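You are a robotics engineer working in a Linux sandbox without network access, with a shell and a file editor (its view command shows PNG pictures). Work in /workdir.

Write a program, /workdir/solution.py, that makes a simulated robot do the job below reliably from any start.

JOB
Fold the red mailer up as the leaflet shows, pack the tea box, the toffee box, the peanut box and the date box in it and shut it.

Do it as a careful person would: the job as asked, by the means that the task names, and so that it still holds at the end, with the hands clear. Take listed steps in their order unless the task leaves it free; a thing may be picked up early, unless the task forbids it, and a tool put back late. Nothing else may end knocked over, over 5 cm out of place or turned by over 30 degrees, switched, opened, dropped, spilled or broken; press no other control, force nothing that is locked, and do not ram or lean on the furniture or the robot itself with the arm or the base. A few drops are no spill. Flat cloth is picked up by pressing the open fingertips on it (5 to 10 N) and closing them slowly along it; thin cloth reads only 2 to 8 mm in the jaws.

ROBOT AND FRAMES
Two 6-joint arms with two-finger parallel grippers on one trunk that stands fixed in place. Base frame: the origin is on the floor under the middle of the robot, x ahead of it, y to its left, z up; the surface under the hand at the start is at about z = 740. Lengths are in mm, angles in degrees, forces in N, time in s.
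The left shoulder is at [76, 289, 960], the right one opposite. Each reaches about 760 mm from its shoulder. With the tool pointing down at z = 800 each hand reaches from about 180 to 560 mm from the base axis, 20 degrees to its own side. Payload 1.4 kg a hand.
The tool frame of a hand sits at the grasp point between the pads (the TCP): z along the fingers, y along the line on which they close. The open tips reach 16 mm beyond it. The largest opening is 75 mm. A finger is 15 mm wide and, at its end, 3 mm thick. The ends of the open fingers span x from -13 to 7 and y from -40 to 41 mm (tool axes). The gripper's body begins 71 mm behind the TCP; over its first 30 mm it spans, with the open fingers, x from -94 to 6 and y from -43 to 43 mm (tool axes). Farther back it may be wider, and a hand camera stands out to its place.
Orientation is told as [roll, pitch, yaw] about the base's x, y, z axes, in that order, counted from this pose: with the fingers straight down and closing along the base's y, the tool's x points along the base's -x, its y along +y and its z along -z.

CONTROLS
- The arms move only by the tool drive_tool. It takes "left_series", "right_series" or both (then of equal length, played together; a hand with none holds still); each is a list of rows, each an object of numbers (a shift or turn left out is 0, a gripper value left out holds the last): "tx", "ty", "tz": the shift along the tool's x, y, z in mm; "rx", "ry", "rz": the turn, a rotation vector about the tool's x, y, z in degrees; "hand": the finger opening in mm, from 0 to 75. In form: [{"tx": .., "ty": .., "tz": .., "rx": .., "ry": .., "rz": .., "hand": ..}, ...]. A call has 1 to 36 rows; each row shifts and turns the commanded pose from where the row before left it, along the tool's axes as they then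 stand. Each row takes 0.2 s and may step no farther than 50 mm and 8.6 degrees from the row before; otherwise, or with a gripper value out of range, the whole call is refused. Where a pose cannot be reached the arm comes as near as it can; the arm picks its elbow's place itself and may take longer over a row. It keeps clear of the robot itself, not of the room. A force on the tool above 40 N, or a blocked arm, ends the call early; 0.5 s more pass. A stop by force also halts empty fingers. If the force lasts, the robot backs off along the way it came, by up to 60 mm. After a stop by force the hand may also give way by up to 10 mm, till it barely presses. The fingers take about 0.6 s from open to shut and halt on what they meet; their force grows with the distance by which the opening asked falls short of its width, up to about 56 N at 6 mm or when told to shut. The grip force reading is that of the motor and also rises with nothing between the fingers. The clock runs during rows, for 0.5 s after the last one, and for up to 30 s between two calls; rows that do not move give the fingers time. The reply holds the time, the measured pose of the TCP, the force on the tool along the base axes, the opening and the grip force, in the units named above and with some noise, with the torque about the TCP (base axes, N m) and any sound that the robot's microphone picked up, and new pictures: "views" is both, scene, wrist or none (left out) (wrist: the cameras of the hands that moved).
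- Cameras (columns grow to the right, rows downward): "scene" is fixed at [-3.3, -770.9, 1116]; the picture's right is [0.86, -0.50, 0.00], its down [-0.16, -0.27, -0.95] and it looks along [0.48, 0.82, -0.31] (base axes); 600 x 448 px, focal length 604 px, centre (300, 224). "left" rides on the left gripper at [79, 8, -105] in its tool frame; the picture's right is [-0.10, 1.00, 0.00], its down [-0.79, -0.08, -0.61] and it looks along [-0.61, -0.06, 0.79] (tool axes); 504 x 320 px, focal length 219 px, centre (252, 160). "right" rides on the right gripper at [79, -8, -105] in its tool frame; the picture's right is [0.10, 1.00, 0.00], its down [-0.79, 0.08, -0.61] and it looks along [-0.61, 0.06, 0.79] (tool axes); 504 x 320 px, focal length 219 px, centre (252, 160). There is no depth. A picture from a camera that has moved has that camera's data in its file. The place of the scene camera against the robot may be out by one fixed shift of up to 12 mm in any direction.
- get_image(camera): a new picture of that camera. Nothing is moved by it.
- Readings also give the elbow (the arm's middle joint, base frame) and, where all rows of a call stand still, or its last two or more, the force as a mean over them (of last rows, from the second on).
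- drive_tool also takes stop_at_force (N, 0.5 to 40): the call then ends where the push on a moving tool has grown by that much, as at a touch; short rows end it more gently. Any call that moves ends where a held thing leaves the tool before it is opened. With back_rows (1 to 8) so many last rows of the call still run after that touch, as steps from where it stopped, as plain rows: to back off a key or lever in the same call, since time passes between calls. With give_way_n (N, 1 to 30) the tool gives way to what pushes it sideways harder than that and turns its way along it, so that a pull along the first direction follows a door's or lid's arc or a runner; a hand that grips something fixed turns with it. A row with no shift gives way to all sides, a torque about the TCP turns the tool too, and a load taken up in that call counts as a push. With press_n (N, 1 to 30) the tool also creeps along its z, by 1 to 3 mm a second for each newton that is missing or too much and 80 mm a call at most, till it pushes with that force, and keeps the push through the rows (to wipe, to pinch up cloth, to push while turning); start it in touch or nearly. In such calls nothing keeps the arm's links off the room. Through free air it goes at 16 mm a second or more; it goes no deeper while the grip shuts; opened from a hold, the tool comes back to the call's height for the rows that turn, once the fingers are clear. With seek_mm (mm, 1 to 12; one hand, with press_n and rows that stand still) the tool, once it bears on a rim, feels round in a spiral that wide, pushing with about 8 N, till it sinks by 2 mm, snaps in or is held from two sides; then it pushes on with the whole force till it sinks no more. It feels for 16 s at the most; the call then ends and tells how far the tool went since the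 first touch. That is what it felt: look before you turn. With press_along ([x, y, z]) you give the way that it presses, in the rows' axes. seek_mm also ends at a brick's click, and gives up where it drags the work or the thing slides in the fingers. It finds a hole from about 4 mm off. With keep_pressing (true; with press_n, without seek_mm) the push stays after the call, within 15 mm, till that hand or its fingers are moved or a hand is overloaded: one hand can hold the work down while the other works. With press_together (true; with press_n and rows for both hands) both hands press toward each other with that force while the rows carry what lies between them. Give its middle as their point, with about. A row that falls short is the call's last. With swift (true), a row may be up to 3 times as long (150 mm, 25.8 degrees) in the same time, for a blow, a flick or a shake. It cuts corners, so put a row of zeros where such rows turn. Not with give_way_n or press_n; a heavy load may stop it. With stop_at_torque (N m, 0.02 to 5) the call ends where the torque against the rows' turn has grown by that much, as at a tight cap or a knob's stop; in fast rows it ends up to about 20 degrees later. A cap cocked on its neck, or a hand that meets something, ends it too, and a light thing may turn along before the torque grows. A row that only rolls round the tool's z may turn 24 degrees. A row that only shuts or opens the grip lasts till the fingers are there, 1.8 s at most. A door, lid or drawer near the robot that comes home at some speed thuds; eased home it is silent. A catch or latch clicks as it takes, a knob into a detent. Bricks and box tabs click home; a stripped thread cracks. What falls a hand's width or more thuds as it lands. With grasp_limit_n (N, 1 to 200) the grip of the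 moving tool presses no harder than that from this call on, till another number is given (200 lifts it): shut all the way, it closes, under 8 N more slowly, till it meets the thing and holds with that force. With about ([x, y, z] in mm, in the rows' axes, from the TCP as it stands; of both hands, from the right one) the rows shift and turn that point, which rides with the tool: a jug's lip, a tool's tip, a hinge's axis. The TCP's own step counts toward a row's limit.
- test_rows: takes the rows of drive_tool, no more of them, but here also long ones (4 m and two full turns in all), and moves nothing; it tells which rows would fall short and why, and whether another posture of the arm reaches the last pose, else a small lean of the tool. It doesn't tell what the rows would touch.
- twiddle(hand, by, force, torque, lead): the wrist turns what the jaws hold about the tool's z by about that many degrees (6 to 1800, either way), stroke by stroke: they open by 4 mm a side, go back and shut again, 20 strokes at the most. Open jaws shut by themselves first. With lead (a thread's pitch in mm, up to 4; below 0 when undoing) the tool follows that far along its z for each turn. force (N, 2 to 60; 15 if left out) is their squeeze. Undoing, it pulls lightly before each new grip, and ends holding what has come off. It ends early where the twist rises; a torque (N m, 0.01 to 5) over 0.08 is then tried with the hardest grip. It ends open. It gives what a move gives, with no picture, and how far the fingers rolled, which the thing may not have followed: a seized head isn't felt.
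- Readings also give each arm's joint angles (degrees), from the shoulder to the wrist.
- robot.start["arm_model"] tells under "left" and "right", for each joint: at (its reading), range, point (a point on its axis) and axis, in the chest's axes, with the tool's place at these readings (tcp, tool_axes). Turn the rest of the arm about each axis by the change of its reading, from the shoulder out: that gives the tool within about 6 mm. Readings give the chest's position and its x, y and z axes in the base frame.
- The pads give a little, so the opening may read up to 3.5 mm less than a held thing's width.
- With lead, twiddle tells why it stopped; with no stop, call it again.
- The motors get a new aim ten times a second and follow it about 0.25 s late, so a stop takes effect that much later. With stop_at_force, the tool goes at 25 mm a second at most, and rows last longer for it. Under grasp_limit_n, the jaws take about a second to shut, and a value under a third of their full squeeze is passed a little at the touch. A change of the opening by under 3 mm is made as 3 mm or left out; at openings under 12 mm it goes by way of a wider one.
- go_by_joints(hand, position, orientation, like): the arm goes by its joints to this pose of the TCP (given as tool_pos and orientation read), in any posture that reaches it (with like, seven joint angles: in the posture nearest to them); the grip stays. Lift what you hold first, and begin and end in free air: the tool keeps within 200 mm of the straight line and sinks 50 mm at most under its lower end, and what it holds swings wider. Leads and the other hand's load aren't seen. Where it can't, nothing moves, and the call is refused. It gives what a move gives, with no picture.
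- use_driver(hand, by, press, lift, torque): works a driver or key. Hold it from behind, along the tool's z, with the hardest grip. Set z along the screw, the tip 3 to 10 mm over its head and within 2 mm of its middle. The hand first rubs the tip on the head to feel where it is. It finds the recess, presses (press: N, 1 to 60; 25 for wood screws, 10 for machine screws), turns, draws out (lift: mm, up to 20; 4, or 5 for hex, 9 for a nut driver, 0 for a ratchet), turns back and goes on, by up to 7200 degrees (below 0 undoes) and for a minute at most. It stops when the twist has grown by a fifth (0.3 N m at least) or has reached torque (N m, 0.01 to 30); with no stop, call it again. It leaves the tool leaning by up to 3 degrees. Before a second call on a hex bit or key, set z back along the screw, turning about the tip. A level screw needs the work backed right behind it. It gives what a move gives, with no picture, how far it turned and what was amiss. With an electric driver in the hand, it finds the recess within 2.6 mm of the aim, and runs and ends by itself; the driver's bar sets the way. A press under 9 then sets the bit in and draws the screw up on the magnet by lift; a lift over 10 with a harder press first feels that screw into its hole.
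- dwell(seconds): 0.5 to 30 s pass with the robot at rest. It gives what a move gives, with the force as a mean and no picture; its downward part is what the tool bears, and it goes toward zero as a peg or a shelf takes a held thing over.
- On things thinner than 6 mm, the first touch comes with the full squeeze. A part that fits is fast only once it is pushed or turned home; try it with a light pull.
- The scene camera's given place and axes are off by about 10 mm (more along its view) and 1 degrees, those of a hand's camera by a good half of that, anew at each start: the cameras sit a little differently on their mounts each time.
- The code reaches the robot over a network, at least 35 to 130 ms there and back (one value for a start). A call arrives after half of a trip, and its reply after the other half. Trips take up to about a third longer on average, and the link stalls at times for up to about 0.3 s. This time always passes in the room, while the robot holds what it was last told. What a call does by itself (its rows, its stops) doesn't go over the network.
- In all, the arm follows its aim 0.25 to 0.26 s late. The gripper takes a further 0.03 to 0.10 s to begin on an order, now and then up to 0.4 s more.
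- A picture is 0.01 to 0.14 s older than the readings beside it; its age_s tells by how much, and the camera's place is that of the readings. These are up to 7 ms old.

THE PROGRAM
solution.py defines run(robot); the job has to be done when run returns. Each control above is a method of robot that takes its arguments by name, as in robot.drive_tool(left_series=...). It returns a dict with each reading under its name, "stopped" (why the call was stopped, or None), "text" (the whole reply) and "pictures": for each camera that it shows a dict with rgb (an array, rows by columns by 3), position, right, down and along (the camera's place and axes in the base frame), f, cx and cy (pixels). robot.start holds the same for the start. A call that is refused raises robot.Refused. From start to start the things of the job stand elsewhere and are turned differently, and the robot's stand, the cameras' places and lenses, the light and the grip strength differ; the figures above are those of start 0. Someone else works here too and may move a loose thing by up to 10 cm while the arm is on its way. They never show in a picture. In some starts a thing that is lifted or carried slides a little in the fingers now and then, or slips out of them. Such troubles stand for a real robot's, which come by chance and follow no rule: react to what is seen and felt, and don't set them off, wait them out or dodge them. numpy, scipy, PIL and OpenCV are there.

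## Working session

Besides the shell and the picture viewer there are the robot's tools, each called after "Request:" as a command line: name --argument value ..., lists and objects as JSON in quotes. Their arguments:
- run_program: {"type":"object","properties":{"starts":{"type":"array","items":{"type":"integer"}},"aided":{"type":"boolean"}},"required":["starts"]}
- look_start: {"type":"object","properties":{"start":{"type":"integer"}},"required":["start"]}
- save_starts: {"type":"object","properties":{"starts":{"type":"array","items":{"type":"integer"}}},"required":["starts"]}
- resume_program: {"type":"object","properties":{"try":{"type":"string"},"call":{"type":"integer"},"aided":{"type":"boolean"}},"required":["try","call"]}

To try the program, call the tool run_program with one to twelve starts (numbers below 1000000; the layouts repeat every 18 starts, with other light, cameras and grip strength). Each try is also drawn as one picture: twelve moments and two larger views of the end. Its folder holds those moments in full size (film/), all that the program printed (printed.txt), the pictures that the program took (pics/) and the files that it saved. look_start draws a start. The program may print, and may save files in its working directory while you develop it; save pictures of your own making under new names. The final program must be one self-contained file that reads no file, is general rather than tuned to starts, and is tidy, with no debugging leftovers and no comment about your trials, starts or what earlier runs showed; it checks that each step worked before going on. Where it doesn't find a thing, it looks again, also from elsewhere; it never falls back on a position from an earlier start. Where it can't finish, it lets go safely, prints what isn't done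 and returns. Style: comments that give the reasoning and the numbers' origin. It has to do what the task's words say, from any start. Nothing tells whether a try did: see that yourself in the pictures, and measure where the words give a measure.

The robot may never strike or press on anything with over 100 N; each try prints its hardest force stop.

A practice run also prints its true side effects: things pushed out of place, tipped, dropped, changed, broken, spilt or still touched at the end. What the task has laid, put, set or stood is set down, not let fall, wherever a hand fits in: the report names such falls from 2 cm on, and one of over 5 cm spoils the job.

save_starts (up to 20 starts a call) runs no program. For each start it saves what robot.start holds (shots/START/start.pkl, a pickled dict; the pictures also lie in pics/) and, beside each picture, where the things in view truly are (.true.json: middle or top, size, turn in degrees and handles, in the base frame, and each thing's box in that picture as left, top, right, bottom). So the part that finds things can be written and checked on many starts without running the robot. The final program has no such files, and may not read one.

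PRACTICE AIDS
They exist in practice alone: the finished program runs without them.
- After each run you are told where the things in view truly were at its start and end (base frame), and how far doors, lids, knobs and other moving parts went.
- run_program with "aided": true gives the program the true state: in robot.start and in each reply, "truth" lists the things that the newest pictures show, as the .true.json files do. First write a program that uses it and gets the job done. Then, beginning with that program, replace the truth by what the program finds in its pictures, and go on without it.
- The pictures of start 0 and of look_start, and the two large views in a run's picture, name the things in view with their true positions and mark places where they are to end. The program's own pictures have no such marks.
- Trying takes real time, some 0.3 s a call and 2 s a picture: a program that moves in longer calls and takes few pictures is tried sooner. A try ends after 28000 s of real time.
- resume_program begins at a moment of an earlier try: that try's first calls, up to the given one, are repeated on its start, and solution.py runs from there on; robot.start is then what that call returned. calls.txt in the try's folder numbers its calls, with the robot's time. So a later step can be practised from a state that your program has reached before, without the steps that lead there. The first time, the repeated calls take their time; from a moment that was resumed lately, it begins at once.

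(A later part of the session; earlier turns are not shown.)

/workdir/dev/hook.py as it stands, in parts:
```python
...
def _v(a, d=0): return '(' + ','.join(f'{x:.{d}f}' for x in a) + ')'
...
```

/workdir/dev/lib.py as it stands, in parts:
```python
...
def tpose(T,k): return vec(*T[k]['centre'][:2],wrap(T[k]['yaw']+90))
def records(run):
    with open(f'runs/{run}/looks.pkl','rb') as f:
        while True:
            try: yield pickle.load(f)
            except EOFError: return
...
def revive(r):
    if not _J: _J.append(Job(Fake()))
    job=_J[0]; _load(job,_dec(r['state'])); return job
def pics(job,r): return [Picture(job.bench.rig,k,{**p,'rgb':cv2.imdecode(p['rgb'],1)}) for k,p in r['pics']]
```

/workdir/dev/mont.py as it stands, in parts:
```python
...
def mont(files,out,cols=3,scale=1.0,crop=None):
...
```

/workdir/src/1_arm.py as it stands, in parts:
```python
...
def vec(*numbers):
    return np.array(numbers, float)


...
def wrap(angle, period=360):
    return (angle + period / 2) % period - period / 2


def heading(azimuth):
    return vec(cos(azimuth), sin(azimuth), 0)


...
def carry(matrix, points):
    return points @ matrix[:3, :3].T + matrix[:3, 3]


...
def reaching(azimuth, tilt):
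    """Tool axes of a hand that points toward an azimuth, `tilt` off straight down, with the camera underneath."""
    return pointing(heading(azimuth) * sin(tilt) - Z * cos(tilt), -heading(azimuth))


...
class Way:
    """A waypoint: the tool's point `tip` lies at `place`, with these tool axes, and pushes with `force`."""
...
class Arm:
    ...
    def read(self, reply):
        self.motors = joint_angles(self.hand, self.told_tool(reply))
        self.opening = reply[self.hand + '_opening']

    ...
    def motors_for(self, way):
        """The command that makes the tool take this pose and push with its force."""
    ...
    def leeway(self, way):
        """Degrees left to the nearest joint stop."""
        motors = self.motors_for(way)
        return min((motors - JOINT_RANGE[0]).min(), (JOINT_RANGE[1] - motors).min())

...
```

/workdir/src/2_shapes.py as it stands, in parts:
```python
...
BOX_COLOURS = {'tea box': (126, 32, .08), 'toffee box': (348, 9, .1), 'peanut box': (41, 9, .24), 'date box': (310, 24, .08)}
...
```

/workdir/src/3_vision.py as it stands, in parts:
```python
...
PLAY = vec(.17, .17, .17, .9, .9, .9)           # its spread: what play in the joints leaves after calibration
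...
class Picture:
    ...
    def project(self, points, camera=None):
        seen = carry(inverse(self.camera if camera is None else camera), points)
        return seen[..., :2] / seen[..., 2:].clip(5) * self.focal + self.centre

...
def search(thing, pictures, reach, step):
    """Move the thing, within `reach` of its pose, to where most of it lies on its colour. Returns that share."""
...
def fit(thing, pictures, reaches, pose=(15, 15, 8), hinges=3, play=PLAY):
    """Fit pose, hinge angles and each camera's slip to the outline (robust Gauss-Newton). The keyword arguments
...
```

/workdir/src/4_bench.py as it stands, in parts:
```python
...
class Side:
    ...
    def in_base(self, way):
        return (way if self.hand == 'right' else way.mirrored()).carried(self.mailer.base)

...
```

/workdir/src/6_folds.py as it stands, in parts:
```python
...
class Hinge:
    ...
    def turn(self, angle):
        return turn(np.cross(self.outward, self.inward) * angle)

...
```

```bash
cd /workdir; cat dev/lib.py | head -60; grep -h "survey\|gauge" runs/054_*/out.txt | grep gauge; for s in 18 20 24 26 29 33; do grep -A7 '== lift the back' runs/054_start$s/out.txt | sed -n '3,7p' | cut -c1-120; echo; done; ls runs/054_start21/film runs/054_start21/pics | tail -32 | tr '\n' ' '; cat dev/mont.py
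```

```text
import os; os.environ['OMP_NUM_THREADS']='1'
import sys,glob,pickle,json,time
os.chdir('/workdir'); _src=''.join(open(f).read() for f in sorted(glob.glob('src/[0-9]_*.py'))); exec(compile(_src,'solution.py','exec'))
_h=open('dev/hook.py').read(); exec(_h[:_h.index('class _Spy')])
class Fake:
    Refused=KeyboardInterrupt
    def __init__(s,n=0):
        s.start=pickle.load(open(f'shots/{n}/start.pkl','rb')); s.T={}
        for c in ('scene','left','right'): s.T.update({t['name']:t for t in json.load(open(f'shots/{n}/pics/000_{c}.true.json'))['things']})
    def pose(s,k): return tpose(s.T,k)
def tpose(T,k): return vec(*T[k]['centre'][:2],wrap(T[k]['yaw']+90))
def records(run):
    with open(f'runs/{run}/looks.pkl','rb') as f:
        while True:
            try: yield pickle.load(f)
            except EOFError: return
_J=[]
def revive(r):
    if not _J: _J.append(Job(Fake()))
    job=_J[0]; _load(job,_dec(r['state'])); return job
def pics(job,r): return [Picture(job.bench.rig,k,{**p,'rgb':cv2.imdecode(p['rgb'],1)}) for k,p in r['pics']]
 survey (433,-36,-27) gauge(-1,-3,-1) misfit 0.70
 survey (408,-2,-3) gauge(-2,-3,-0) misfit 0.64
 survey (449,-40,5) gauge(-6,2,-0) misfit 0.59
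 survey (413,-6,1) gauge(-6,2,0) misfit 0.66
 survey (405,21,-81) gauge(-10,-1,-0) misfit 0.67
 survey (413,12,-4) gauge(-10,1,1) misfit 0.66
 survey (338,-199,-39) gauge(2,5,-0) misfit 0.49
 survey (414,-4,-2) gauge(1,4,1) misfit 0.71
 survey (454,101,-157) gauge(-6,0,0) misfit 0.64
 survey (410,4,-2) gauge(-7,0,0) misfit 0.67
 survey (490,-101,-10) gauge(8,-5,-1) misfit 0.53
 survey (422,-12,-1) gauge(8,-4,-0) misfit 0.59
 survey (457,-70,25) gauge(-14,-1,-1) misfit 0.57
 survey (412,-8,2) gauge(-14,-2,-1) misfit 0.99
 survey (393,-85,-52) gauge(-10,-1,-1) misfit 0.56
 survey (413,2,-1) gauge(-11,1,0) misfit 0.70
  .90 press:1153 l(0,22,-0)F(1,0,-24)o0 M=(411,1,-3)  
  .91 lift_back:1187 r(201,-108,-1)F(0,0,0)o50  
  .92 lift_back:1189 r(194,-105,-2)F(-4,1,-2)o50  
  .93 lift_back:1198 l(5,21,2)F(3,-1,-23)o0 r(192,-103,-1)F(-7,2,-2)o50  
  .94 lift_back:1199 r(167,-104,77)F(-7,2,0)o50 BAC=22 LID=14 M=(410,1,-4) RW=13  

  .78 press:1153 l(-0,25,-2)F(0,0,-21)o0  
  .79 lift_back:1187 r(203,-106,-1)F(1,0,-1)o50  
  .80 lift_back:1189 r(194,-103,-1)F(-4,1,-3)o51  
  .81 lift_back:1198 l(5,25,-0)F(2,-1,-21)o0 r(193,-101,-1)F(-7,2,-2)o51  
  .82 lift_back:1199 r(168,-103,76)F(-7,2,-1)o51 BAC=21 LID=14 M=(418,-8,1) RW=13  

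  .86 press:1153 l(0,20,-3)F(0,1,-21)o0  
  .87 lift_back:1187 r(203,-108,-0)F(1,1,-1)o51  
  .88 lift_back:1189 r(192,-105,-1)F(-3,1,-4)o51  
  .89 lift_back:1198 l(4,19,-1)F(3,-1,-21)o0 r(190,-103,-1)F(-6,3,-3)o52  
  .90 lift_back:1199 r(118,-89,63)F(-1,0,-0)o51 BAC=3  

  .121 press:1153 l(2,25,-2)F(-1,-0,-20)o0  
  .122 lift_back:1187 r(204,-108,-1)F(1,1,-1)o50  
  .123 lift_back:1189 r(192,-106,-1)F(-4,1,-3)o50  
  .124 lift_back:1198 l(6,22,0)F(2,-1,-20)o0 r(189,-105,-1)F(-6,3,-2)o51 M=(416,4,-2)  
  .125 lift_back:1199 r(164,-105,78)F(-6,3,-1)o51 BAC=23 LID=14 RW=14  

  .90 press:1153 l(-1,24,-1)F(-0,0,-21)o0  
  .91 lift_back:1187 r(202,-107,-1)F(0,-0,0)o50  
  .92 lift_back:1189 r(193,-105,-1)F(-3,1,-3)o50  
  .93 lift_back:1198 l(3,23,1)F(3,-1,-21)o0 r(191,-104,-1)F(-6,3,-2)o50  
  .94 lift_back:1199 r(166,-104,78)F(-6,3,-1)o50 BAC=23 LID=14 RW=13  

  .86 press:1153 l(1,22,-4)F(-0,0,-20)o0  
  .87 lift_back:1187 r(203,-109,-2)F(0,0,-0)o50  
  .88 lift_back:1189 r(194,-105,-2)F(-3,2,-4)o50  
  .89 lift_back:1198 l(4,20,-0)F(3,-1,-22)o0 r(190,-104,-3)F(-6,3,-4)o50 M=(423,1,-1)  
  .90 lift_back:1199 r(165,-105,75)F(-6,3,-2)o50 BAC=22 LID=14 M=(422,1,-1) RW=13  

119_left.json 119_left.png 120_right.json 120_right.png 123_left.json 123_left.png 124_right.json 124_right.png 126_left.json 126_left.png 127_right.json 127_right.png 129_scene.json 129_scene.png 147_scene.json 147_scene.png 148_left.json 148_left.png 149_right.json 149_right.png 164_scene.json 164_scene.png 165_left.json 165_left.png 166_right.json 166_right.png 174_scene.json 174_scene.png 175_left.json 175_left.png 176_right.json 176_right.png import sys,glob,cv2,numpy as np,os
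def mont(files,out,cols=3,scale=1.0,crop=None):
    ims=[]
    for f in files:
        im=cv2.imread(f) if isinstance(f,str) else f
        if crop: im=im[crop[1]:crop[3],crop[0]:crop[2]]
        im=cv2.resize(im,None,fx=scale,fy=scale,interpolation=cv2.INTER_CUBIC if scale>1 else cv2.INTER_AREA)
        if isinstance(f,str): cv2.putText(im,os.path.basename(f)[:-4],(3,14),0,0.5,(0,255,255),1)
        ims.append(im)
    h=max(i.shape[0] for i in ims); w=max(i.shape[1] for i in ims)
    rows=(len(ims)+cols-1)//cols
    W=np.zeros((rows*h,cols*w,3),np.uint8)
    for k,i in enumerate(ims): W[k//cols*h:k//cols*h+i.shape[0],k%cols*w:k%cols*w+i.shape[1]]=i
    cv2.imwrite(out,W)
if __name__=='__main__':
    import argparse
    p=argparse.ArgumentParser(); p.add_argument('f',nargs='+'); p.add_argument('-c',type=int,default=3); p.add_argument('-s',type=float,default=1); p.add_argument('-x',default=None); p.add_argument('-o',default='/workdir/tmp/m.png')
    a=p.parse_args(); mont(a.f,a.o,a.c,a.s,[int(v) for v in a.x.split(',')] if a.x else None)
```

```bash
cd /workdir; ls runs/054_start30/film runs/054_start24/film runs/054_start29/film| tr '\n' ' '; python dev/mont.py runs/054_start21/pics/164_scene.png runs/054_start21/pics/165_left.png runs/054_start21/pics/166_right.png -c 3 -s 0.9
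cat > tmp/c1.py <<'E'
exec(open('/workdir/dev/lib.py').read())
for s in (18,20,21,24,26,29,30,33):
    R=[r for r in records(f'054_start{s}') if r['kind']=='look' and 'back' in r['step']][0]
    job=revive(R); side=job.right
    inward=heading(160.4)
    out=[]
    for t in (6,12,18):
      for tl in (42,30):
        low = turn(t * heading(70.4)) @ reaching(70.4, tl)
        edge = Way((204, -108, 0), low, tip=(7, -25 * np.sign(low[:, 1] @ inward), 16))
        a=side.rig.arms['right']; out.append(round(a.leeway(side.in_base(edge))))
        if t==6 and tl==42: q=a.motors_for(side.in_base(edge))
    print(s,out,q,a.error)
E
python tmp/c1.py
```

```text
runs/054_start24/film: 00_0s.png 01_40s.png 02_82s.png 03_131s.png 04_209s.png 05_305s.png 06_400s.png 07_510s.png 08_583s.png 09_642s.png 10_707s.png 11_820s.png  runs/054_start29/film: 00_0s.png 01_19s.png 02_51s.png 03_76s.png 04_96s.png 05_127s.png 06_160s.png 07_225s.png 08_259s.png 09_322s.png 10_430s.png 11_447s.png  runs/054_start30/film: 00_0s.png 01_20s.png 02_33s.png 03_55s.png 04_78s.png 05_92s.png 06_111s.png 07_143s.png 08_167s.png 09_207s.png 10_235s.png 11_275s.png 18 [48, 27, 36, -5, 19, -5] [ 11.   62.2  65.5  27.7  50.6 -48.5] [ 0.2 -0.3  0.8  0.8  2.3  2.9 -0.1 -1.1  4.7  4.4 -1.9  0.4 -0.4 -0.2 -0.2  5.4  2.   0.1  0.1  0.4  0.6]
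20 [35, 4, 17, -6, -6, -6] [ 12.6  68.3  52.9  35.4  52.5 -54.1] [-0.4 -0.4  1.4  2.2 -0.9  4.   0.  -1.3  9.1  2.1 -3.   0.7 -0.5 -0.6  3.8 -2.2 -1.8  0.1  0.1  0.3  0.5]
21 [48, 26, 37, -5, 21, -5] [ 12.5  61.8  65.9  24.3  53.7 -44.7] [ 0.1 -0.3  0.3  3.   0.3  1.7  0.1 -0.8  6.6  2.5 -4.  -0.1  0.2  0.1  1.  -2.7  5.3  0.1  0.1  0.4  0.7]
24 [38, 9, 22, -5, -5, -5] [ 11.8  67.2  55.8  36.   55.2 -46.4] [-0.8 -0.6  0.9 -1.8 -3.  -0.6 -0.3 -1.1 -2.5  4.  -0.8  0.4  0.2  0.1  0.7  3.3 -0.3  0.1  0.1  0.4  0.7]
26 [45, 23, 32, -5, 12, -5] [ 12.2  63.4  62.6  27.5  52.6 -44.5] [ 0.  -0.2  0.8  3.2  0.2 -1.9  0.1 -1.2  9.3  4.8 -3.9  0.1 -0.4 -0.2 -0.7  4.6  1.9  0.1  0.1  0.4  0.5]
29 [33, -5, 12, -5, -5, -5] [ 10.6  69.8  50.3  40.7  51.5 -47.7] [-0.4 -0.5  0.7 -2.2  0.4 -1.6  0.  -1.  -0.2  4.1 -0.5 -0.3 -0.2  0.3 -5.   2.4 -4.9  0.1  0.1  0.4  0.6]
30 [34, 1, 15, -6, -6, -6] [ 12.6  68.   51.9  33.2  51.7 -54.5] [-0.4 -0.5  1.3  6.4  0.   2.9  0.6 -0.8 12.   1.4 -5.2  0.1 -0.4 -0.1 -5.6  2.7 -6.4  0.1  0.1  0.1  0.5]
33 [39, 11, 24, -5, -5, -5] [ 12.7  66.3  56.5  31.2  53.1 -50.9] [ -0.4  -0.3   1.1   3.   -0.9   3.9  -0.2  -1.2   5.    2.   -4.3   0.4   0.4   0.2   1.5  -0.1 -16.1   0.1   0.1   0.3   0.6]
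```

View /workdir/tmp/m.png

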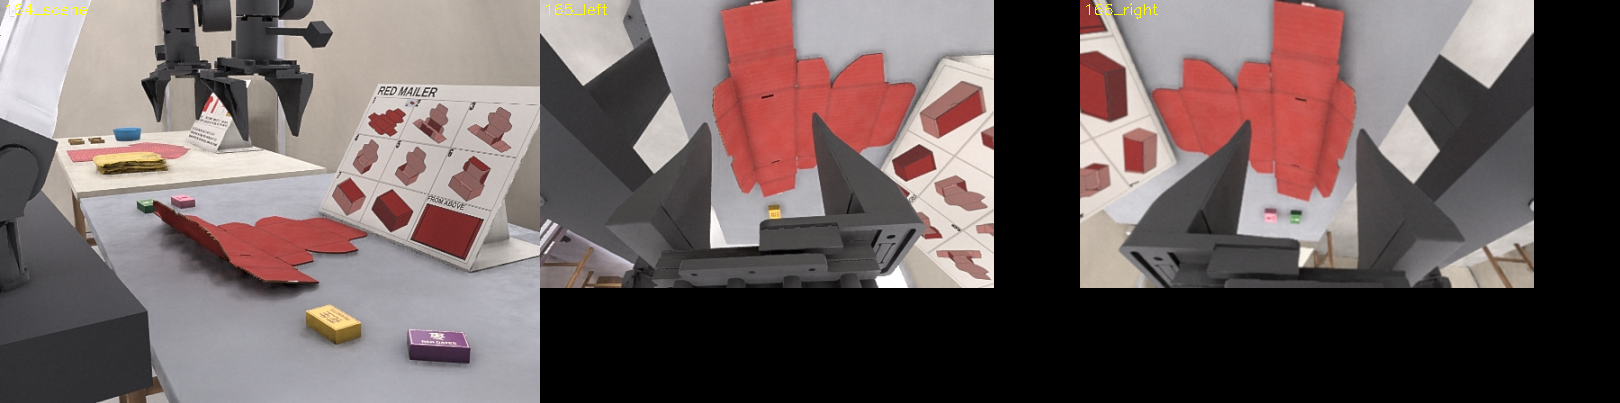

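```bash
cd /workdir; for s in 29 18; do sed -n '/== roll and lock the left/,/ look /p' runs/054_start$s/out.txt | cut -c1-150 | sed 's/fold_side:/f/' | head -24; done
```

```text
== roll and lock the left wall #183 t385
  .184 pinch:1164 l(-7,233,40)F(0,1,1)o0 r(-53,-48,37)F(1,2,-3)o36 FRO=85  
  .185 shut_on_card:1212 r(-52,-48,35)F(0,1,-1)o3 BAC=84 FRO=90 M=(413,2,3)  
  .186 pinch:1166 r(-54,-51,32)F(0,1,-16)o3  
  .187 f1369 l(-7,234,10)F(1,-1,-1)o0 r(-51,-52,45)F(0,1,-0)o3 FRO=88 M=(414,3,3) RO=4 tilt=6  
  .188 f1370 l(-5,201,10)F(0,-1,-1)o0  
  .189 f1371 l(-6,200,11)F(0,-0,0)o0 r(-53,-52,32)F(-0,1,-16)o3 FRO=90 LI=4 LO=9 LR=5 M=(415,1,3) RO=1 tilt=0  
  .190 f1372 l(-10,86,82)F(1,-2,-2)o0 BAC=79 LBE=90 LFE=90 LO=90 LR=7  
  .191 f1375 l(-10,86,80)F(0,-2,-2)o46 LI=8 LR=9  
  .192 f1379 l(-10,80,79)F(0,-4,-2)o45 LI=10 LR=19  
  .193 f1379 l(-10,72,72)F(1,-3,-4)o46 LR=52  
  .194 f1379 l(-10,72,65)F(2,-3,-8)o46 LI=20 LR=67  
  .195 f1379 l(-7,68,55)F(1,-1,-7)o46 BAC=81 LI=50 LR=69  
  .196 f1379 l(-7,70,43)F(0,1,-5)o40 LI=78  
  .197 f1379 l(-12,70,28)F(-0,1,-2)o34 LI=92  
  .198 f1379 l(-15,73,14)F(-1,1,-0)o31 LI=101  
  .199 f1379 l(-10,76,22)F(1,1,-0)o31 LR=67  
  .200 f1382 l(-9,82,25)F(-0,1,2)o9 LI=115 LR=65 M=(416,1,3)  
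  .201 f1384 l(-10,83,25)F(-1,1,-3)o11 LI=113 LR=67 M=(416,0,3)  
  .202 f1384 l(-10,84,24)F(-1,0,-2)o14 LI=108 LR=72  
  .203 f1384 l(-10,85,23)F(-1,-0,-2)o16  
  .204 f1385 l(-10,85,23)F(-1,-0,-3)o17  
  .205 f1386 l(-8,78,22)F(1,1,-1)o30 LR=65  
  .206 f1387 l(-44,92,84)F(1,0,-1)o30 LBE=80 LFE=87 LI=63 LO=52 LR=41 M=(415,1,3)  
== roll and lock the left wall #183 t402
  .184 pinch:1164 l(-5,232,37)F(-0,1,1)o0 r(-53,-47,33)F(-0,-0,1)o36  
  .185 shut_on_card:1212 r(-55,-47,31)F(-0,-1,3)o2 BAC=85 FRO=90 M=(417,-4,2)  
  .186 pinch:1166 r(-57,-50,27)F(-0,-1,-13)o2  
  .187 f1369 l(-6,231,7)F(-0,1,0)o0 r(-54,-48,43)F(-0,-2,4)o2 FRO=87 M=(417,-2,2) RO=4 tilt=7  
  .188 f1370 l(-5,198,7)F(0,0,0)o0 M=(418,-2,2)  
  .189 f1371 l(-6,199,9)F(-0,0,1)o0 r(-57,-50,27)F(-0,-1,-13)o2 FRO=91 LI=4 LO=8 LR=5 M=(419,-5,2) RO=1 tilt=0  
  .190 f1372 l(-7,85,81)F(-0,-1,-1)o0 LBE=90 LFE=90 LO=90 LR=7  
  .191 f1375 l(-8,85,79)F(0,-2,-2)o46 LI=8 LR=9  
  .192 f1379 l(-8,79,78)F(0,-4,-3)o46 LR=20  
  .193 f1379 l(-8,72,71)F(1,-3,-4)o46 LI=10 LR=54  
  .194 f1379 l(-8,72,61)F(1,-2,-5)o46 LR=90  
  .195 f1379 l(-5,71,58)F(2,-3,-10)o46 LI=17 LR=92  
  .196 f1379 l(-8,68,39)F(0,1,-4)o40 LI=53  
  .197 f1379 l(-11,66,26)F(0,1,-3)o34 LI=64  
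  .198 f1379 l(-14,66,15)F(1,1,-4)o34 LI=68 LR=94  
  .199 f1379 l(-9,69,22)F(1,2,-1)o31  
  .200 f1382 l(-8,81,25)F(-0,1,2)o10 LI=111 LR=69  
  .201 f1384 l(-9,82,24)F(-1,1,-3)o11 LI=107 LR=73 M=(419,-6,1)  
  .202 f1384 l(-9,83,23)F(-1,0,-4)o14 LI=98 LR=82 click 
  .203 f1384 l(-9,84,23)F(-1,-0,-3)o17 LI=96 LR=85  
  .204 f1385 l(-9,84,23)F(-1,-0,-4)o17  
  .205 f1386 l(-11,81,20)F(1,0,-1)o30 BAC=88 M=(419,-6,2)  
  .206 f1387 l(-45,91,84)F(1,0,-2)o30 M=(419,-5,2)  
```

```bash
cd /workdir; for s in 24 26 18 33; do sed -n '/== fold the right wing/,/ look /p' runs/054_start$s/out.txt | cut -c1-150 | sed 's/crease_wing:/w/' | head -13; done; grep -A2 "pinch:" runs/054_start24/out.txt | tail -0;  sed -n '/== fold the right wing/,$p' runs/054_start24/out.txt | grep -A1 -B1 "RW=" | cut -c1-140 | tail -22
```

```text
== fold the right wing in #368 t707
  .369 pinch:1164 l(-51,38,33)F(-0,-1,-1)o36 r(73,-124,108)F(2,2,-1)o0  
  .370 shut_on_card:1212 l(-50,38,33)F(-0,-1,-1)o2 M=(411,2,2)  
  .371 pinch:1166 l(-55,40,28)F(-0,0,-14)o2  
  .372 w1426 r(7,-103,112)F(-1,2,-1)o0 LID=0 RW=62 tilt=2  
  .373 w1427 r(4,-93,114)F(1,2,0)o62 LID=-5 RW=30 tilt=0  
  .374 w1429 r(7,-79,114)F(1,1,0)o62  
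  .375 w1429 r(14,-67,114)F(1,2,-0)o59  
  .376 w1429 r(26,-56,114)F(-0,0,-0)o52  
  .377 w1429 r(39,-52,116)F(0,1,-0)o44 RW=28  
  .378 w1430 r(50,-50,111)F(-0,3,-2)o3 LID=0 M=(413,4,3) RW=7  
  .379 w1432 r(18,-60,110)F(0,1,-0)o50 LID=-4 RW=20  
  .380 w1433 r(11,-141,111)F(-1,-1,0)o62  
== fold the right wing in #375 t712
  .376 pinch:1164 l(-52,39,36)F(0,-1,-1)o36 r(72,-126,112)F(0,2,-1)o0  
  .377 shut_on_card:1212 l(-50,37,37)F(-0,-1,-1)o3 M=(425,-6,4)  
  .378 pinch:1166 l(-52,40,33)F(-0,-0,-15)o3  
  .379 w1426 r(8,-106,113)F(0,4,-2)o0 BAC=94 RW=56 tilt=2  
  .380 w1427 r(7,-93,116)F(-0,1,-1)o62 BAC=92 RW=27 tilt=0  
  .381 w1429 r(9,-79,118)F(0,1,-1)o62  
  .382 w1429 r(15,-68,115)F(1,2,-0)o60  
  .383 w1429 r(27,-58,117)F(1,2,-0)o54  
  .384 w1429 r(38,-52,117)F(0,1,-0)o43  
  .385 w1430 r(49,-50,113)F(0,3,-1)o3 LID=0 M=(426,-4,5) RW=6  
  .386 w1432 r(21,-61,115)F(0,2,-0)o50 LID=-6 RW=18  
  .387 w1433 r(12,-145,113)F(1,2,-1)o62  
== fold the right wing in #370 t691
  .371 pinch:1164 l(-54,39,35)F(0,-1,-1)o36 r(73,-121,110)F(0,-0,0)o0  
  .372 shut_on_card:1212 l(-52,38,35)F(-0,0,0)o3  
  .373 pinch:1166 l(-54,41,33)F(-0,-1,-15)o3  
  .374 w1426 r(9,-102,111)F(0,2,-1)o0 LID=1 RW=58  
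  .375 w1427 r(8,-94,112)F(0,2,-0)o62 LID=-3 RW=74  
  .376 w1429 r(10,-80,112)F(0,1,-0)o62 RW=92  
  .377 w1429 r(15,-68,113)F(1,2,-0)o62 RW=108  
  .378 w1429 r(25,-57,113)F(1,1,0)o53 BAC=89 LID=-7 RW=127  
  .379 w1429 r(36,-50,113)F(2,1,1)o44 RW=140  
  .380 w1430 r(44,-44,108)F(0,1,-0)o7 BAC=91 LID=-1 RW=172  
  .381 w1432 r(19,-56,109)F(-0,-1,-0)o50 LID=-6 RW=127  
  .382 w1433 r(12,-141,111)F(0,-0,-0)o62 RW=91  
== fold the right wing in #340 t630
  .341 pinch:1164 l(-52,37,32)F(-1,2,2)o36 r(73,-124,110)F(1,1,-1)o0  
  .342 shut_on_card:1212 l(-53,35,32)F(-1,2,3)o3  
  .343 pinch:1166 l(-56,38,28)F(-1,3,-11)o3  
  .344 w1426 r(8,-105,112)F(0,4,-1)o0 M=(417,-7,0) RW=56 tilt=2  
  .345 w1427 r(8,-94,113)F(0,2,0)o62 LID=-2 RW=73 tilt=0  
  .346 w1429 r(10,-82,114)F(1,3,-0)o62 RW=90  
  .347 w1429 r(14,-71,114)F(2,4,-0)o62 LID=-4 RW=105  
  .348 w1429 r(25,-60,115)F(2,3,-1)o53 LID=-7 RW=124  
  .349 w1429 r(35,-53,115)F(1,2,-1)o44 LID=-10 M=(417,-6,0) RW=137  
  .350 w1430 r(44,-46,112)F(1,3,-1)o7 LID=0 M=(417,-6,1) RW=172  
  .351 w1432 r(15,-59,110)F(1,1,-0)o50 LID=-5 RW=122  
  .352 w1433 r(12,-142,113)F(1,1,-1)o62 RW=90  
  .399 crease_wing:1432 r(15,-58,110)F(1,1,0)o50 LID=-9 M=(416,10,5) RW=-16  
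  .400 crease_wing:1433 r(11,-141,111)F(0,0,-0)o62 LID=-7 M=(417,10,5) RW=-4  
  .401 crease_wing:1435 r(1,-220,150)F(0,0,-1)o62  
--
  .405 unpinch:1175 l(7,175,205)F(-0,0,0)o74 r(8,-175,205)F(-0,0,0)o75  
 look 408 (415,13,4) d(-0,1,-1) s0.89 LID=-6/-7 TUC=55/52 LBE=78/89 LR=57/82 RW=-1/-4 RR=63/82 RI=106/97 0.9s
  .409 pinch:1164 l(-54,38,36)F(0,-0,0)o36 r(70,-120,110)F(-1,-1,0)o8 M=(417,7,5) RW=-8  
  .410 shut_on_card:1212 l(-46,39,38)F(-1,-1,-2)o3 BAC=90 M=(425,6,6) RW=2  
  .411 pinch:1166 l(-49,41,34)F(-0,-1,-16)o3  
  .412 crease_wing:1426 r(34,-121,115)F(-5,9,-4)o4 BAC=94 M=(421,4,4) RW=12 tilt=4  
  .413 crease_wing:1427 r(3,-90,110)F(-0,-1,1)o62 BAC=91 RW=4 tilt=0  
  .414 crease_wing:1429 r(8,-79,113)F(1,1,-0)o62  
  .415 crease_wing:1429 r(13,-65,114)F(0,0,-0)o62 LID=-3  
  .416 crease_wing:1429 r(26,-57,114)F(-0,1,-0)o53 RW=2  
  .417 crease_wing:1429 r(40,-57,112)F(-0,3,-0)o44 M=(422,4,4) RW=0  
  .418 crease_wing:1430 r(54,-54,115)F(-1,5,-2)o3 LID=0 M=(423,5,5) RW=8  
  .419 crease_wing:1432 r(20,-58,113)F(0,0,-0)o50 LID=-5 M=(423,6,5) RW=0  
  .420 crease_wing:1433 r(13,-142,112)F(0,1,-1)o62 M=(423,5,5)  
--
  .425 unpinch:1175 l(8,176,204)F(-1,-0,3)o74 r(8,-176,204)F(-0,0,2)o75  
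 look 428 (420,7,5) d(-1,0,-1) s0.86 LID=1/-5 TUC=52/52 LR=56/82 RBE=80/90 RW=4/0 RR=63/82 RI=107/97 0.8s
Giving up: it didn't work in 3 tries. Not done: fold the right wing in; fold the left wing in; shut the lid.
```

```bash
cd /workdir; grep "look 433" runs/054_start18/out.txt; sed -n '/== pack/,$p' runs/054_start24/out.txt | head -42 | grep -v "withdraw\|find_comm" | cut -c1-170; sed -n '/== fold the left ears/,/ look /p' runs/054_start29/out.txt | cut -c1-150 | sed -n '3,16p'; grep -h "look" runs/054_start26/out.txt | head -6
```

```text
 look 433 (397,-1,3) d(2,1,-0) s0.78 LID=84/91 TUC=91/88? LR=56/84 RR=55/85 RI=104/94 0.7s
== pack the four boxes #241 t510
  .242 go:1003 l(-9,345,50)F(1,0,-1)o75 r(-40,-330,171)F(0,-0,-2)o74  
  seen 243 tof True (398,342,180) d(-2,-3,-1) z0 
  .244 pick:1016 l(-8,341,4)F(9,-0,-12)o75  stopped in row 6 (left hand): the force on the tool passed its limit at 40 N (the readings are from after the stop); the comma
Looking for the toffee box again: stopped in row 6 (left hand): the force on the tool passed its limit at 40 N (the readings are from after the stop); the commanded pose 
  .252 find:952 l(7,175,204)F(-0,-0,0)o75 r(8,-175,205)F(0,-0,-0)o74  
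  seen 255 tof True (400,342,-0) d(1,-2,-1) z0 
  .256 go:1003 l(-5,342,51)F(3,-0,-3)o75 r(-41,-330,170)F(-0,0,2)o74 FRO=90  
  seen 257 tof True (398,342,0) d(-2,-3,-0) z0 
  .258 pick:1016 l(-8,343,4)F(8,-0,-11)o75  stopped in row 6 (left hand): the force on the tool passed its limit at 40 N (the readings are from after the stop); the comma
Looking for the toffee box again: stopped in row 6 (left hand): the force on the tool passed its limit at 40 N (the readings are from after the stop); the commanded pose 
  .266 find:952 l(8,174,206)F(0,0,-0)o75 r(8,-174,205)F(-0,-0,1)o74  
  seen 269 tof True (401,342,-1) d(2,-3,-2) z0 
  .270 go:1003 l(-3,340,51)F(2,-0,-3)o75 r(-41,-332,170)F(-0,0,1)o74  
  seen 271 tof True (398,342,0) d(-2,-3,-0) z0 
  .272 pick:1016 l(-6,342,3)F(5,-0,-7)o75  
  .273 pick:1021 l(-8,341,6)F(3,-0,-4)o75  
  .274 pick:1022 l(-6,342,7)F(2,-0,-3)o59  
  .275 pick:1024 l(-6,342,34)F(-1,-0,2)o59  
  .276 go:1003 l(-19,191,35)F(-1,0,3)o59 r(-41,-332,169)F(-0,0,2)o74  
 look 279 (416,2,4) d(-3,0,-1) s0.93 0.2s
  .280 pack:1107 l(15,36,32)F(-0,0,1)o59  
  .281 put:1033 l(16,33,9)F(1,0,-1)o59 M=(416,3,2)  
  .282 put:1034 l(16,33,9)F(0,0,-0)o65 M=(415,5,1)  
  .283 put:1035 l(15,36,59)F(-0,0,1)o65 M=(415,6,1)  
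  .284 pack:1110 l(-40,36,99)F(-0,0,1)o75  
  .285 pack:1113 l(-39,202,110)F(-0,-0,0)o75  
  .286 pack:1114 l(7,176,205)F(-0,-0,1)o75 r(7,-176,205)F(0,0,1)o74  
  .165 press:1153 r(-10,-157,3)F(0,1,-22)o60 FRO=83  
  .166 fold_ear:1314 l(75,125,13)F(0,1,0)o0  
  .167 fold_ear:1315 l(32,64,17)F(2,-3,-1)o0 BAC=74 LBE=137  
  .168 fold_ear:1316  
  .169 fold_ear:1317 l(19,149,45)F(0,-0,0)o0 LBE=78  
  .170 fold_ear:1314 l(-80,127,14)F(3,-2,-5)o0  
  .171 fold_ear:1315 l(-37,62,13)F(-1,-1,-0)o0 FRO=74 LFE=152  
  .172 fold_ear:1316  
  .173 fold_ear:1317 l(-23,150,45)F(1,-1,-2)o0 LFE=87  
  .174 straighten_walls:1329 l(-55,70,52)F(1,0,0)o0 FRO=90  
  .175 straighten_walls:1330 l(-83,181,71)F(1,-1,-3)o0 FRO=83  
  .176 straighten_walls:1331 l(120,99,104)F(0,0,0)o0  
  .177 straighten_walls:1332 l(42,101,124)F(-1,1,2)o0 BAC=93 LID=4 LW=6  
  .178 straighten_walls:1333 l(103,183,122)F(0,-0,0)o0 BAC=87 FRO=85 LW=1  
 look 58 (421,41,-115) d(0,-0,0) s0.97 0.2s
 look 66 (422,42,-78) d(-0,-1,-0) s0.98 0.3s
 look 74 (400,35,-46) d(0,1,-0) s0.97 0.2s
 look 82 (413,11,-6) d(-0,-0,-0) s0.98 0.2s
 look 89 (411,4,-2) d(0,-1,0) s0.98 0.2s
 look 135 (410,5,-2) d(0,0,-0) s0.96 BAC=47/47 0.3s
```

```bash
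cd /workdir; cat > tmp/c2.py <<'E'
exec(open('/workdir/dev/lib.py').read())
sys.path.insert(0,'dev'); from mont import mont
ims=[]
for s,n in ((20,273),(18,265),(18,320),(24,None)):
    RR=[r for r in records(f'054_start{s}') if r['kind']=='look' and 'pack' in r['step']]
    R=[r for r in RR if r['n']==n][0] if n else RR[-1]
    job=revive(R); P=pics(job,R)
    for p in P[1:]:
        c=p.project(carry(job.mailer.base,vec(0,0,20))).astype(int)
        ims.append(cv2.resize(np.uint8(p.rgb.clip(0,255))[c[1]-60:c[1]+60,c[0]-60:c[0]+60,::-1],None,fx=2.5,fy=2.5,interpolation=cv2.INTER_CUBIC))
mont(ims,'tmp/m.png',4)
E
python tmp/c2.py
```

```text
(no output)
```

View /workdir/tmp/m.png

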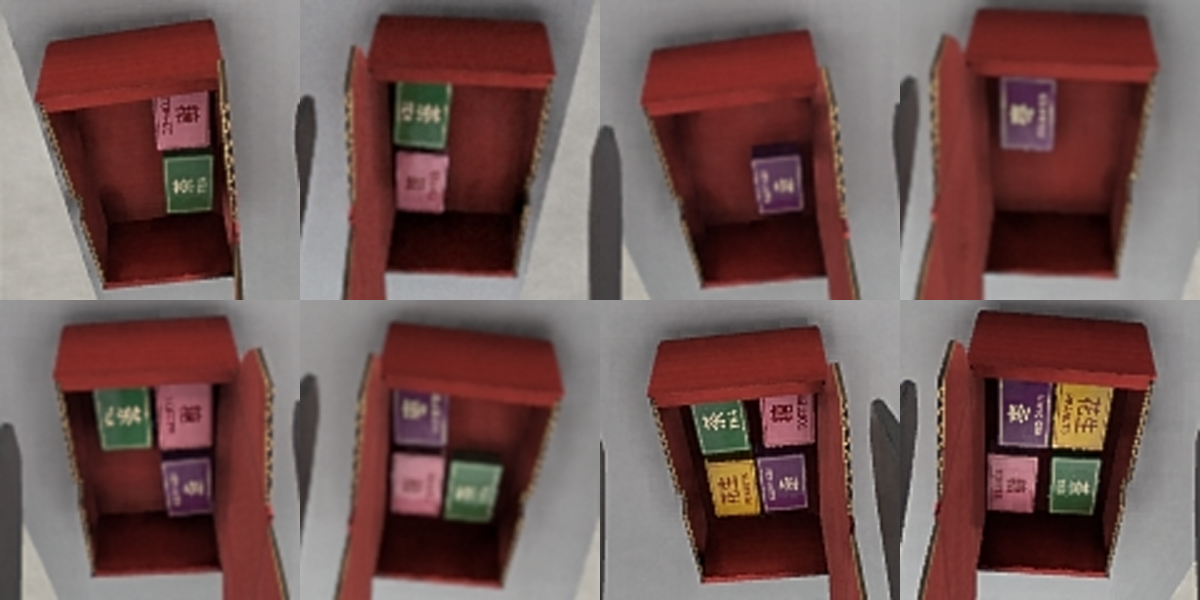

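```bash
cd /workdir; cat > tmp/c3.py <<'E'
exec(open('/workdir/dev/lib.py').read())
for s in (18,20,21,24,26,29,30,33):
    last={}; out=[]
    for r in records(f'054_start{s}'):
        for k in list(BOX_COLOURS):
            if k in r['T']:
                p=tpose(r['T'],k)
                if k in last and np.linalg.norm(p[:2]-last[k][:2])>6 and 'pack' not in r['step']: out.append(f"{k[:3]}#{r['n']}{_v(last[k])}->{_v(p)}")
                last[k]=p
    print(s,*out)
for s in (18,20,24,26,33):
    out=[]
    for r in records(f'054_start{s}'):
        if r['kind']=='seen' and r['args'][1]==30:
            job=revive(r); 
            if not r['pics']: r['pics']=prev['pics']
            P=pics(job,r); box=[b for b in job.bench.boxes if b.name==r['args'][0]][0]; p0=box.pose
            a=search(box,P,(30,30,0),(12,12,1)); p1=box.pose; b=search(box,P,(12,12,90),(4,4,10)); p2=box.pose; box.pose=p0
            f=fit(box,P[1:],(6,4,3),(15,15,30),play=PLAY*2)
            t=tpose(r['T'],box.name)+job.bench.gauge
            out.append(f"{box.name[:3]} {a:.1f}{_v(wrap(p1-t,180))} {b:.1f}{_v(wrap(p2-t,180))} f{f:.2f}{_v(wrap(box.pose-t,180))}")
        prev=r
    print(s,*out,sep=' | ')
E
python tmp/c3.py; sed -n '/== make room/,/== lay/p' runs/054_start21/out.txt | sed -n '17,23p' | cut -c1-140
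```

```text
18 tof#28(391,245,6)->(399,349,0) tea#39(622,195,-116)->(476,342,0) dat#50(623,-273,60)->(402,-345,1) tea#433(387,38,3)->(380,38,4) tof#433(429,33,4)->(422,34,5)
20 tof#28(482,299,-9)->(404,346,-1) tea#39(665,293,171)->(484,346,-180)
21 pea#28(323,-317,-100)->(405,-343,-180) tof#39(346,187,-27)->(489,346,0) tea#41(432,280,-136)->(364,260,-133) tea#63(364,260,-133)->(409,347,-180)
24 tof#28(394,161,-150)->(398,341,-180) tea#39(510,166,-157)->(479,340,-180) tof#428(439,49,-177)->(447,44,-174) dat#428(437,-21,4)->(442,-26,5)
26 tof#28(287,275,-85)->(486,346,179) pea#39(343,-175,71)->(407,-345,0) dat#50(540,-212,176)->(487,-346,-180)
29 tof#28(579,267,-118)->(390,350,-180) tea#39(613,77,-100)->(467,353,0) dat#50(683,-310,67)->(353,-348,1)
30 tea#28(452,321,-141)->(408,348,-180) tof#39(686,220,117)->(490,350,-180)
33 tea#28(497,267,-89)->(408,345,-180) tof#39(556,178,153)->(488,346,-180) dat#403(398,-40,-1)->(392,-39,-1)
18 | dat 1.4(1,-1,1) 1.4(0,-2,1) f0.30(-3,-1,-1) | tof 2.3(5,-40,1) 2.4(5,-43,2) f0.71(1,3,-0) | tea 0.4(0,-3,0) 0.4(-1,-3,2) f0.60(-0,1,-1) | pea 1.8(1,-5,1) 1.8(1,-6,1) f0.86(-0,1,1)
20 | tof 1.3(1,3,1) 1.3(1,3,2) f0.67(1,4,1) | tea 0.3(4,4,6) 0.3(4,4,6) f0.63(0,2,0)
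24 | tof 1.5(1,-1,1) 1.5(1,-1,1) f0.69(0,2,-0) | dat 0.6(0,-2,-0) 0.6(0,-2,-3) f0.39(-2,-0,-2) | tea 0.5(-1,-3,0) 0.5(-2,-4,5) f0.77(-1,-0,-0) | pea 1.1(-0,0,-0) 1.2(-1,0,-0) f0.88(-0,0,-0)
26 | tea 0.5(0,0,1) 0.5(1,0,-4) f0.79(-0,1,0) | pea 1.1(1,-0,-1) 1.1(1,-0,-1) f0.95(0,-0,-1) | tof 1.6(-1,10,0) 1.6(-1,10,-1) f0.84(1,1,-1) | dat 0.5(-2,-7,-1) 0.5(-2,-7,0) f0.53(1,-0,4)
33 | tea 0.5(1,-1,-1) 0.5(1,-2,-1) f0.78(1,-0,-0) | pea 1.2(1,-2,-1) 1.2(1,-2,-1) f0.89(0,-0,-1) | tof 1.4(0,-2,-2) 1.4(-0,-2,-0) f0.62(1,-1,1) | dat 0.5(1,5,-1) 0.5(-0,4,-6) f0.59(2,1,-1)
  .33 pick:1022 l(-170,-44,4)F(-0,0,-1)o59  
  .34 pick:1024 l(-170,-43,32)F(-0,0,-1)o59  
  .35 go:1003 l(-309,124,34)F(0,0,-0)o59 r(346,-60,170)F(-0,-0,2)o65  
  .36 put:1033 l(-310,123,5)F(0,0,0)o59  
  .37 put:1034 l(-309,123,5)F(-0,0,-0)o65  
  .38 put:1035 l(-309,123,55)F(-0,-0,2)o65  
  seen 39 tof True (480,344,-1) d(1,-0,-0) z0 
```

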